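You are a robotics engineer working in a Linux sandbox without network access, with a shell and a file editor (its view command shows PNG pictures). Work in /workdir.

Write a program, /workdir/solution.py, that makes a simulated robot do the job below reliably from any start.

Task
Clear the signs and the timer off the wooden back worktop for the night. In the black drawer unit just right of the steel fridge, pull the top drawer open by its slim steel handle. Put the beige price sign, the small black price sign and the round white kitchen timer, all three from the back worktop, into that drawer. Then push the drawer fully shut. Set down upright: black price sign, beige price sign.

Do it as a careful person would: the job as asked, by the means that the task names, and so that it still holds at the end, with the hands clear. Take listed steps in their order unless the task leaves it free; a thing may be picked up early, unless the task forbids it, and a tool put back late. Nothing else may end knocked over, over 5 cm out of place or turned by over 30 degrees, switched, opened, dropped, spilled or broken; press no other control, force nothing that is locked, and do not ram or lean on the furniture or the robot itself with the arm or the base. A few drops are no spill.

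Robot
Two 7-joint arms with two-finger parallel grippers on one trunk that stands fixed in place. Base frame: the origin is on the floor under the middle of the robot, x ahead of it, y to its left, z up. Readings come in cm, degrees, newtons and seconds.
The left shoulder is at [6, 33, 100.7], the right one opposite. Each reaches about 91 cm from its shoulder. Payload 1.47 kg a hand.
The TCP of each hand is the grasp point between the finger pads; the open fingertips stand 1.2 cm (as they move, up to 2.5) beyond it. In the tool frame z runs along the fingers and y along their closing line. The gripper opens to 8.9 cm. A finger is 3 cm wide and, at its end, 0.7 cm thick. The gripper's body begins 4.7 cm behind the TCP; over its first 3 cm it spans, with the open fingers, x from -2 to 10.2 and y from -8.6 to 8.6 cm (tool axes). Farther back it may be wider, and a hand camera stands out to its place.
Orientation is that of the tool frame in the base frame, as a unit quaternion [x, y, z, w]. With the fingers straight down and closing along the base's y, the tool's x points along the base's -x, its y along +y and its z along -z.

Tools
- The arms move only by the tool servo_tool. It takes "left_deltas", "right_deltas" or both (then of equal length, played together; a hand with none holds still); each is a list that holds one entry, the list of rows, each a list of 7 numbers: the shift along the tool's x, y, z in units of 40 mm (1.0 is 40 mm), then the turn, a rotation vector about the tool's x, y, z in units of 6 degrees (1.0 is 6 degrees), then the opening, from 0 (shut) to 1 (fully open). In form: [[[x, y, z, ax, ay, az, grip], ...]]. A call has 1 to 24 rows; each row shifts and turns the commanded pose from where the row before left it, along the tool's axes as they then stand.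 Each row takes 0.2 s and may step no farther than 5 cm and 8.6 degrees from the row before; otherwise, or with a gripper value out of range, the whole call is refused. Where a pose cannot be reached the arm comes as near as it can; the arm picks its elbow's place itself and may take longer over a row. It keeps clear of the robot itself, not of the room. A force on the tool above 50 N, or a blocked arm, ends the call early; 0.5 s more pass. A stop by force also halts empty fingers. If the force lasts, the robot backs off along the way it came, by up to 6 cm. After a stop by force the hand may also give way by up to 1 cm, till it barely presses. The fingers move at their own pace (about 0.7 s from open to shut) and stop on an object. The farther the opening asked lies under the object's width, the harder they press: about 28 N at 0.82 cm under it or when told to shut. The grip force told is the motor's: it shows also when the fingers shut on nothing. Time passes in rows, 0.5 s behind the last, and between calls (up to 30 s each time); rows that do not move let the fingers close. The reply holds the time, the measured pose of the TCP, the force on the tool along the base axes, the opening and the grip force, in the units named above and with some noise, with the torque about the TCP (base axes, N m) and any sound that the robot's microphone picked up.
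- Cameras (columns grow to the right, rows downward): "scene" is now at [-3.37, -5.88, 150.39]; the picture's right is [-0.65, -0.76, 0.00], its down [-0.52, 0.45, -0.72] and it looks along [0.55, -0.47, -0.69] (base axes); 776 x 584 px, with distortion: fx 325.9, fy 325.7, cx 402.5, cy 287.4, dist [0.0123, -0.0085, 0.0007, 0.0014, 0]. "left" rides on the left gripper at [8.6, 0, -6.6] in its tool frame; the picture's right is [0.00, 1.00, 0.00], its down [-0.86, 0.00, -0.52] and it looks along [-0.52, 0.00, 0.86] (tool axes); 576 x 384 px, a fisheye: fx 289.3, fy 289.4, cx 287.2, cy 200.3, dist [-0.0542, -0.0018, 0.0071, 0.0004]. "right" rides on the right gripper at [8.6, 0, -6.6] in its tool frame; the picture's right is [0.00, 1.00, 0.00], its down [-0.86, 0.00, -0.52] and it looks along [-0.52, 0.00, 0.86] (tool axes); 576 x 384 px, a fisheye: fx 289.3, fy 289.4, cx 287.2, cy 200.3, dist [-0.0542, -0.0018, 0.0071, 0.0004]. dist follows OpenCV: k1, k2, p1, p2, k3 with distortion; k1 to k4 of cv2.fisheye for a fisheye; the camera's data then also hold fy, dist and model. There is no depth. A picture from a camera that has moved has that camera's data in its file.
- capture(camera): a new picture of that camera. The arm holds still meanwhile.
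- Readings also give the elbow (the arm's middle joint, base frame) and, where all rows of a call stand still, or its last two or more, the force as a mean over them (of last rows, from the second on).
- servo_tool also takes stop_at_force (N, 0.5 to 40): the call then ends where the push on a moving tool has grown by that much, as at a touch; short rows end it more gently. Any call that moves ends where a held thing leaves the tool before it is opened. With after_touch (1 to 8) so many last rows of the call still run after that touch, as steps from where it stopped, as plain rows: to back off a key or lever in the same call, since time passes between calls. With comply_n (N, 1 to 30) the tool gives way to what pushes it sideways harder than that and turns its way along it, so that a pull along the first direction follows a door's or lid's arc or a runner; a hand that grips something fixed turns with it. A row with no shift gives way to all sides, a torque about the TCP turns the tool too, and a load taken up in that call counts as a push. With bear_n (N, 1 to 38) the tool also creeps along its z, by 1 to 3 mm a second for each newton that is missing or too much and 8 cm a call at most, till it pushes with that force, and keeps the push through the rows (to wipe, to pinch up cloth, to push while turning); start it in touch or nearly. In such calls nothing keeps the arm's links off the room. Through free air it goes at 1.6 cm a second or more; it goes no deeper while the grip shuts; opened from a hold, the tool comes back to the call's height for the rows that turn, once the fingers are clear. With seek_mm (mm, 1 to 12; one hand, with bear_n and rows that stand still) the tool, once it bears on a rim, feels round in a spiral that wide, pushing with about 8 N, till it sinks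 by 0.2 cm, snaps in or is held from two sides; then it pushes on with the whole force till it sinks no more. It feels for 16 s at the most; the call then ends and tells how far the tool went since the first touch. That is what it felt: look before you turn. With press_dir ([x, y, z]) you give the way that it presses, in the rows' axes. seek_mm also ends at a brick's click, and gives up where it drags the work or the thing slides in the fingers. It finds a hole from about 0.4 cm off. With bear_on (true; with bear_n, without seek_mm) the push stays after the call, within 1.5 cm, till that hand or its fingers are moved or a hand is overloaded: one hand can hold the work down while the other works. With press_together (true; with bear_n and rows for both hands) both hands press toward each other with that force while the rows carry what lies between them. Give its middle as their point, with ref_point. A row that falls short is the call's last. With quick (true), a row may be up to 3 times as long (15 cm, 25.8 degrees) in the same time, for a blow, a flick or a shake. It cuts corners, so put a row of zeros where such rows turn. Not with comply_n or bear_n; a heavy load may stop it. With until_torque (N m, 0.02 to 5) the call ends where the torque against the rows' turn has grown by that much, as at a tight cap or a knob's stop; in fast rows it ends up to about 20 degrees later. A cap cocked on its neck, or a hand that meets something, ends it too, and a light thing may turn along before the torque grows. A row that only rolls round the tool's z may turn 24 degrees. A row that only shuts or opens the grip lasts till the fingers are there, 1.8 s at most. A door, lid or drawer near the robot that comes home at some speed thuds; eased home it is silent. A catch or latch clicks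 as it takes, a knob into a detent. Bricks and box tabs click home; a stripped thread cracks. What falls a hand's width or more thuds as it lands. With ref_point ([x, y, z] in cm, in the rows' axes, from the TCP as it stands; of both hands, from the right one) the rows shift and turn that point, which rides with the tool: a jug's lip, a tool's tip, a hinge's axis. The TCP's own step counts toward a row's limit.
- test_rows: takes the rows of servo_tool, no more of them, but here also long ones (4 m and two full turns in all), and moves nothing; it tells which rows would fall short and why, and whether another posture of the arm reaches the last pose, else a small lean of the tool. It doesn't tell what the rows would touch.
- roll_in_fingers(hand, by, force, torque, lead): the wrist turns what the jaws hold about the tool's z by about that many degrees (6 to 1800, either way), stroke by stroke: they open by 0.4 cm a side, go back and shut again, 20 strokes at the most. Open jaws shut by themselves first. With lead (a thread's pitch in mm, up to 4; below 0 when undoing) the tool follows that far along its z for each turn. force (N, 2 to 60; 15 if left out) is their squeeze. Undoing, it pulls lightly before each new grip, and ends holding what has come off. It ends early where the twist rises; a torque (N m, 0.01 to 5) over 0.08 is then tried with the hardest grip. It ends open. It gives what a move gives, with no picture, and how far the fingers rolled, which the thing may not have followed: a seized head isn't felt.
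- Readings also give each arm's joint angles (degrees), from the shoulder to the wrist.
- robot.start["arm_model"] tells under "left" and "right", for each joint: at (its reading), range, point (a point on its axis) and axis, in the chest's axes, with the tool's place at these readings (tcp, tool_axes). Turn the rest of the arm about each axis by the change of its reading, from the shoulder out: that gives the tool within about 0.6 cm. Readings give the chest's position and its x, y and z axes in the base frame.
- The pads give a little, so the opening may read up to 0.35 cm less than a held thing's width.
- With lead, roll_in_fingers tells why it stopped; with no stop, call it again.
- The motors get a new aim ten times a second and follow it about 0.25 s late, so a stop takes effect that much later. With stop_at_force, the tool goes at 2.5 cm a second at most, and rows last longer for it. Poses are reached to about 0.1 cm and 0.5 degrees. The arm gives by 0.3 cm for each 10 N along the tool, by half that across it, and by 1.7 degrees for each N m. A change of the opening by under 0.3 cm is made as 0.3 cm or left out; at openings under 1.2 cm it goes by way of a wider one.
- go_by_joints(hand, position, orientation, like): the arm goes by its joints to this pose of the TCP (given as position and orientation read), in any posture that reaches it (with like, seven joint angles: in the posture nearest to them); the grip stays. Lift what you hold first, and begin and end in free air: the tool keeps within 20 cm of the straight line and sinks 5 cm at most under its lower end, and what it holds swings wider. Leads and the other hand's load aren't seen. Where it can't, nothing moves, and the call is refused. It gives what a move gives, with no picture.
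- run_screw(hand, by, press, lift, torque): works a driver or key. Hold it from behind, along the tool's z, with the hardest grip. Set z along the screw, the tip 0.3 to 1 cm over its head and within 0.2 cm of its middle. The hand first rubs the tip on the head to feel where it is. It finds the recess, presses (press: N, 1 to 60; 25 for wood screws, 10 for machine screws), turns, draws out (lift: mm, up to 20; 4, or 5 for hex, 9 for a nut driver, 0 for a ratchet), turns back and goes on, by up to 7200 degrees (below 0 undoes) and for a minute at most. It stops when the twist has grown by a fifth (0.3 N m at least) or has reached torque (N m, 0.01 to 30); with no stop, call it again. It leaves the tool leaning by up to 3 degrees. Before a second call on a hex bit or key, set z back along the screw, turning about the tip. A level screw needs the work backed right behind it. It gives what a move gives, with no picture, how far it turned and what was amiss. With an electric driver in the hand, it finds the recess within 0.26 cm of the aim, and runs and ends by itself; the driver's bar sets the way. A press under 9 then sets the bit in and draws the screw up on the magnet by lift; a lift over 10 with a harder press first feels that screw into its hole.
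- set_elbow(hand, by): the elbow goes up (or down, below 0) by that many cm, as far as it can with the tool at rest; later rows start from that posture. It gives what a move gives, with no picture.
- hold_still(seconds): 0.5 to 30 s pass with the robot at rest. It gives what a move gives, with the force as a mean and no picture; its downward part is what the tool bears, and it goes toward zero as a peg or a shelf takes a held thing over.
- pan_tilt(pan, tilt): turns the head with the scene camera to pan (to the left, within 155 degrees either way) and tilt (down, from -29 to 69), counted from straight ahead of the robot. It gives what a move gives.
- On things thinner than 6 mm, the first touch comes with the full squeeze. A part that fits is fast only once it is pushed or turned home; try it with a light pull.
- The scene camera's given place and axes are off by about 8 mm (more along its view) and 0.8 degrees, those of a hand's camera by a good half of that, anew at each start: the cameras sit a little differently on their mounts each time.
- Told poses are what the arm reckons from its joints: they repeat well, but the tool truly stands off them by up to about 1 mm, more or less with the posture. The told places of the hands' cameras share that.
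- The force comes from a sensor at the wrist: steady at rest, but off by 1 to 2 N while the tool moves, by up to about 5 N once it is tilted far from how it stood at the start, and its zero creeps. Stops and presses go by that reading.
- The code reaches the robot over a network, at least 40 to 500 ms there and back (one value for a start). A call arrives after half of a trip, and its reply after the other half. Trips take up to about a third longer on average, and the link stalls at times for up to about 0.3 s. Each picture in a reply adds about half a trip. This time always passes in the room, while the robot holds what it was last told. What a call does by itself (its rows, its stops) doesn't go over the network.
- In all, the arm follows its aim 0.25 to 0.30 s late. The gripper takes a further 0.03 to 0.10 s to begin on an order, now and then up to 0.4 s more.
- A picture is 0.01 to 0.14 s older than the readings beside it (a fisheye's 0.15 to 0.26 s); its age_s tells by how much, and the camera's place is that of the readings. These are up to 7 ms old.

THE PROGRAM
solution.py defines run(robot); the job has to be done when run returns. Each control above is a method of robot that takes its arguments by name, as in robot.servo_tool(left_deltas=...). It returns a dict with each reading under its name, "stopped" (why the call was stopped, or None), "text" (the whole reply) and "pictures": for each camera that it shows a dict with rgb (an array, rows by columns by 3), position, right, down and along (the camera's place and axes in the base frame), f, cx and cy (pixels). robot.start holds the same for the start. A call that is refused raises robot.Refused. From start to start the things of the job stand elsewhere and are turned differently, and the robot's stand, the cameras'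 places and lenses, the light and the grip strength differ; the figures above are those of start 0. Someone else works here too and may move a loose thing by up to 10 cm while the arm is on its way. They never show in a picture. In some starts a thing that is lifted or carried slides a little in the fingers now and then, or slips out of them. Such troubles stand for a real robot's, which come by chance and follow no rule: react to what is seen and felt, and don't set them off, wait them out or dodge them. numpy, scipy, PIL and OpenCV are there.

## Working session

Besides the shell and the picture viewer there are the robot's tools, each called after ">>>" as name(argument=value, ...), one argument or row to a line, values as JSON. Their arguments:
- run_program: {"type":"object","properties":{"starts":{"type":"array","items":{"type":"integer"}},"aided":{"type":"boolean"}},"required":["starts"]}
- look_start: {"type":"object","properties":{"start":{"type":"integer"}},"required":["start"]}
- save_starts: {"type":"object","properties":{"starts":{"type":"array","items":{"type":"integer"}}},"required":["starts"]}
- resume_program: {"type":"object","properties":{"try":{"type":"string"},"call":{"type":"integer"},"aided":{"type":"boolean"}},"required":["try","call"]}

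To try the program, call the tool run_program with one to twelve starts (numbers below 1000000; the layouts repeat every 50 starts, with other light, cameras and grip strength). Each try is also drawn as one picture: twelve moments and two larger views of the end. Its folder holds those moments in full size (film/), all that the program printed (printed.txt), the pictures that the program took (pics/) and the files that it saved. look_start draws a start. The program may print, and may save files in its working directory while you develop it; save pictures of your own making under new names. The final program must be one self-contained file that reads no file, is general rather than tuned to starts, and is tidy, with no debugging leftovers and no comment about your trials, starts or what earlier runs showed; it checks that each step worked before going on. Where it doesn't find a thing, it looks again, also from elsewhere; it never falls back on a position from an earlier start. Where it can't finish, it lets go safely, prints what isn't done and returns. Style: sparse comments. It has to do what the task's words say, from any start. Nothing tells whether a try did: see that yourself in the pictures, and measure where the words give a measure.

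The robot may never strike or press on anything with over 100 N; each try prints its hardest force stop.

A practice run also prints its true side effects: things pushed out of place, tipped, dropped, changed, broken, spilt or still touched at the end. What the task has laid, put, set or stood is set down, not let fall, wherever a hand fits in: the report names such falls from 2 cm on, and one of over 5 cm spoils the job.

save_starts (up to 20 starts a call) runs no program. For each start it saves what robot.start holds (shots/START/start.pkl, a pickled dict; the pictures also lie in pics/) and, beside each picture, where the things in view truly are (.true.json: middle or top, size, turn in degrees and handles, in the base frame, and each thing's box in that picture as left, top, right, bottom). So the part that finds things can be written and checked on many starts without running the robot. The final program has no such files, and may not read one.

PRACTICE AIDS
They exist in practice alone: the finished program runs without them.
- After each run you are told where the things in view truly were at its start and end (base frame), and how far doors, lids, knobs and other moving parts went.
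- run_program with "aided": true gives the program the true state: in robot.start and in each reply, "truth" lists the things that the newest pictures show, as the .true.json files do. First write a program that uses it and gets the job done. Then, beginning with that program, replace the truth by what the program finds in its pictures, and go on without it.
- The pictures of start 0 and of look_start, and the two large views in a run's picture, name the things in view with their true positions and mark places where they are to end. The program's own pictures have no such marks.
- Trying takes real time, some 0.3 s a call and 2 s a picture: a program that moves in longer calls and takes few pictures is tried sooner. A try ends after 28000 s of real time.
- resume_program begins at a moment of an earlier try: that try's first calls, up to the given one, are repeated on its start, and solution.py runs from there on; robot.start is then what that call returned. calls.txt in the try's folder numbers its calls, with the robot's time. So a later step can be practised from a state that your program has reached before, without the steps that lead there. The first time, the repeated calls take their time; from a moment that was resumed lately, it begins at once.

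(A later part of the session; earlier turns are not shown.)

View /tmp/sheet.png

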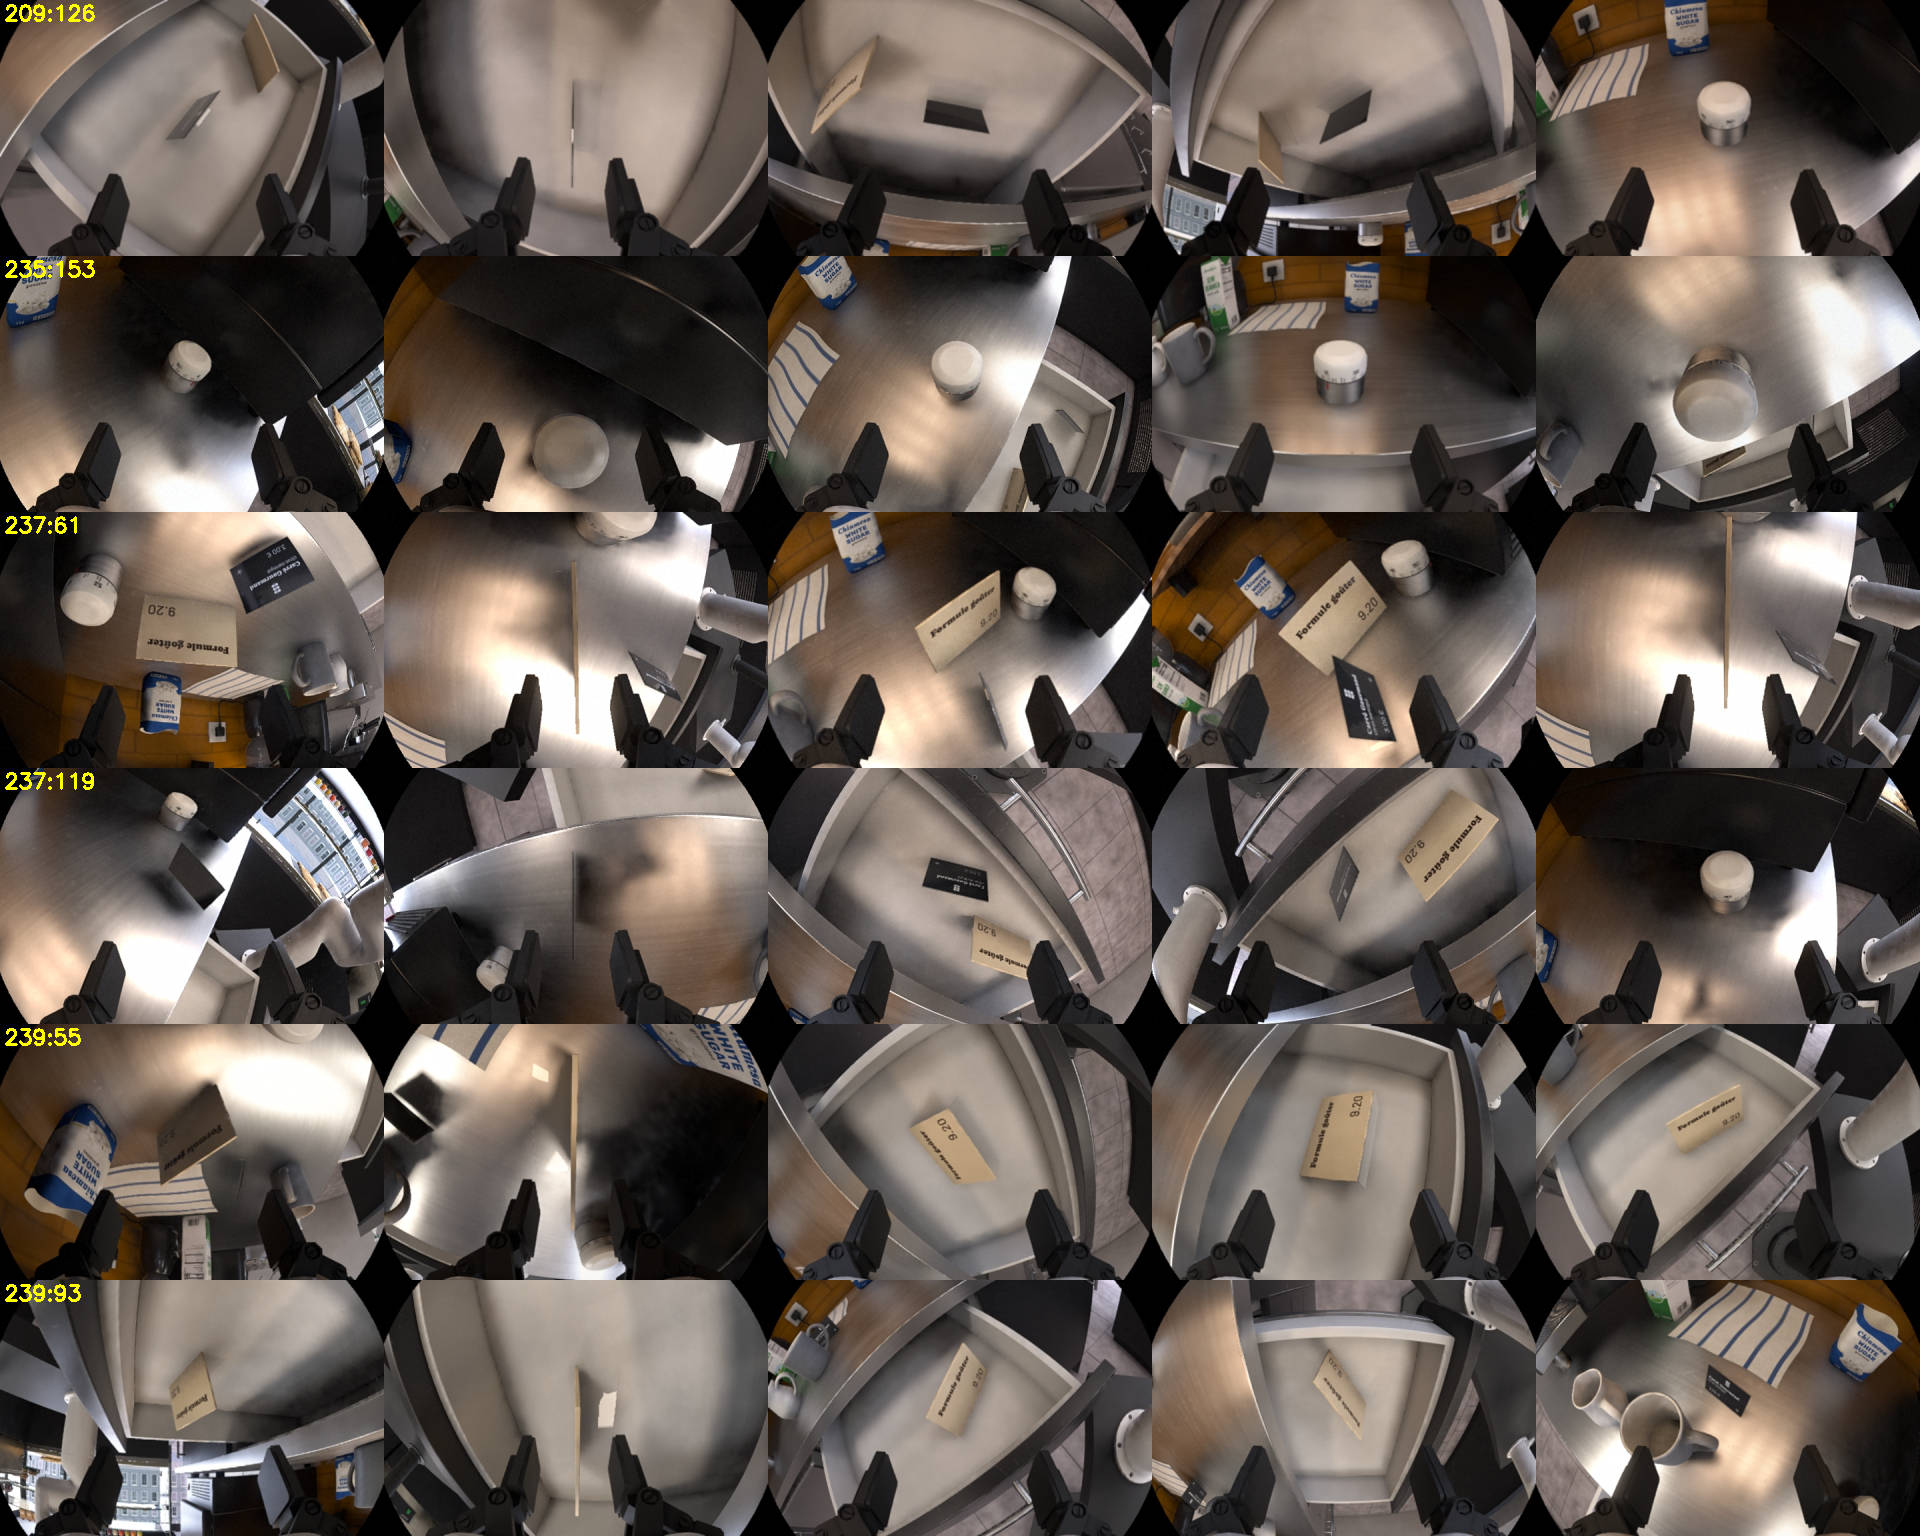

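```bash
cd /workdir && cmp solution.py old/solution_050.py && echo same && wc -l solution.py && python3 -m py_compile solution.py && echo compiles && grep -nE "open\(|pickle|truth|imwrite|\.save\(|np\.load|json|TODO|debug|DEBUG" solution.py; grep -nE "^import|^from" solution.py; echo ---; grep -nE "#" solution.py | head -80; echo ---; grep -n "print(" solution.py
```

```text
same
1747 solution.py
compiles
8:import copy
9:from collections import namedtuple
10:from itertools import islice
12:import cv2
13:import numpy as np
14:from scipy.spatial import cKDTree
15:from scipy.spatial.transform import Rotation
---
25:# Clear L-shaped stands: width, length of the leaning plate, depth of the foot, lean.
34:# Twists and rocks that a pinch may give a sign, and the least that such a plan costs.
37:# The same for the timer: how far the hand stays back from its axis, and how high it aims.
40:# Furniture, as x, y and z ranges.
45:    (5.5, 60, -74, -38, 91, 103),       # oven base
46:    (1, 60, -74, -37.5, 103, 166),      # oven
47:    (-4, 1, -73, -38, 132.5, 136.5),    # oven handle
48:    (4, 60, 41, 130, 91, 147),          # espresso machine
49:    (-4, 4, 58, 130, 104, 135),         # its levers
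50:    (34, 60, 24, 41, 91, 126),          # milk carton and grinder
51:    (41.3, 49, -17.2, -6.8, 91, 106),   # sugar
54:    (4, 60, -77, 250, 0, 87.5),         # cabinets
55:    (0, 60, -77, 250, 87.5, 88.5),      # worktop's overhang
56:    (-1, 4, -11, 11, 0, 68),            # lower drawer handles
57:    (-1, 4, 24.5, 250, 0, 87.5),        # fridge
58:    (-1, 4, -77, -62, 0, 87.5),         # cupboard handle
59:    (41, 60, -29, 15, 114, 146),        # shelf and vase
60:    (58, 70, -77, 250, 91, 220),        # wall
61:    (0, 60, -77, 52, 164, 220),         # hood
62:    (-200, 60, -200, -110, 0, 200),     # display case
63:    (-200, -112, -200, 250, 0, 200),    # front counter
65:# The robot's plate, mast and head, in its base frame.
69:# Capsules round the right arm at zero angles, from the shoulder: link, two ends, radius.
79:# Balls round the gripper's body and camera, in the tool frame: x, y, z, radius.
83:# Balls along a finger: x, y outward from the pad, z from the tip, radius.
442:# How far its crest has sunk, in foot depths, when a fallen sign tips onto its foot.
829:# Views of the counter: target, heading, pitch, distance.
832:# A sign's card: half its width, the heights of its lower edge, its upper edge and its headline.
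834:# The evidence that a thing needs to count as found.
836:# Radius and height along the side; arcs, counted from the viewer; radius and height along the handle.
1725:            # Work on one thing may have upset or freed the others.
---
1724:                print(f'Left for now: {failure}.')
1743:        print(f'Stopped: {error}.')
1747:    print('Not done: ' + ', '.join(undone) + '.' if undone else 'Done.')
```

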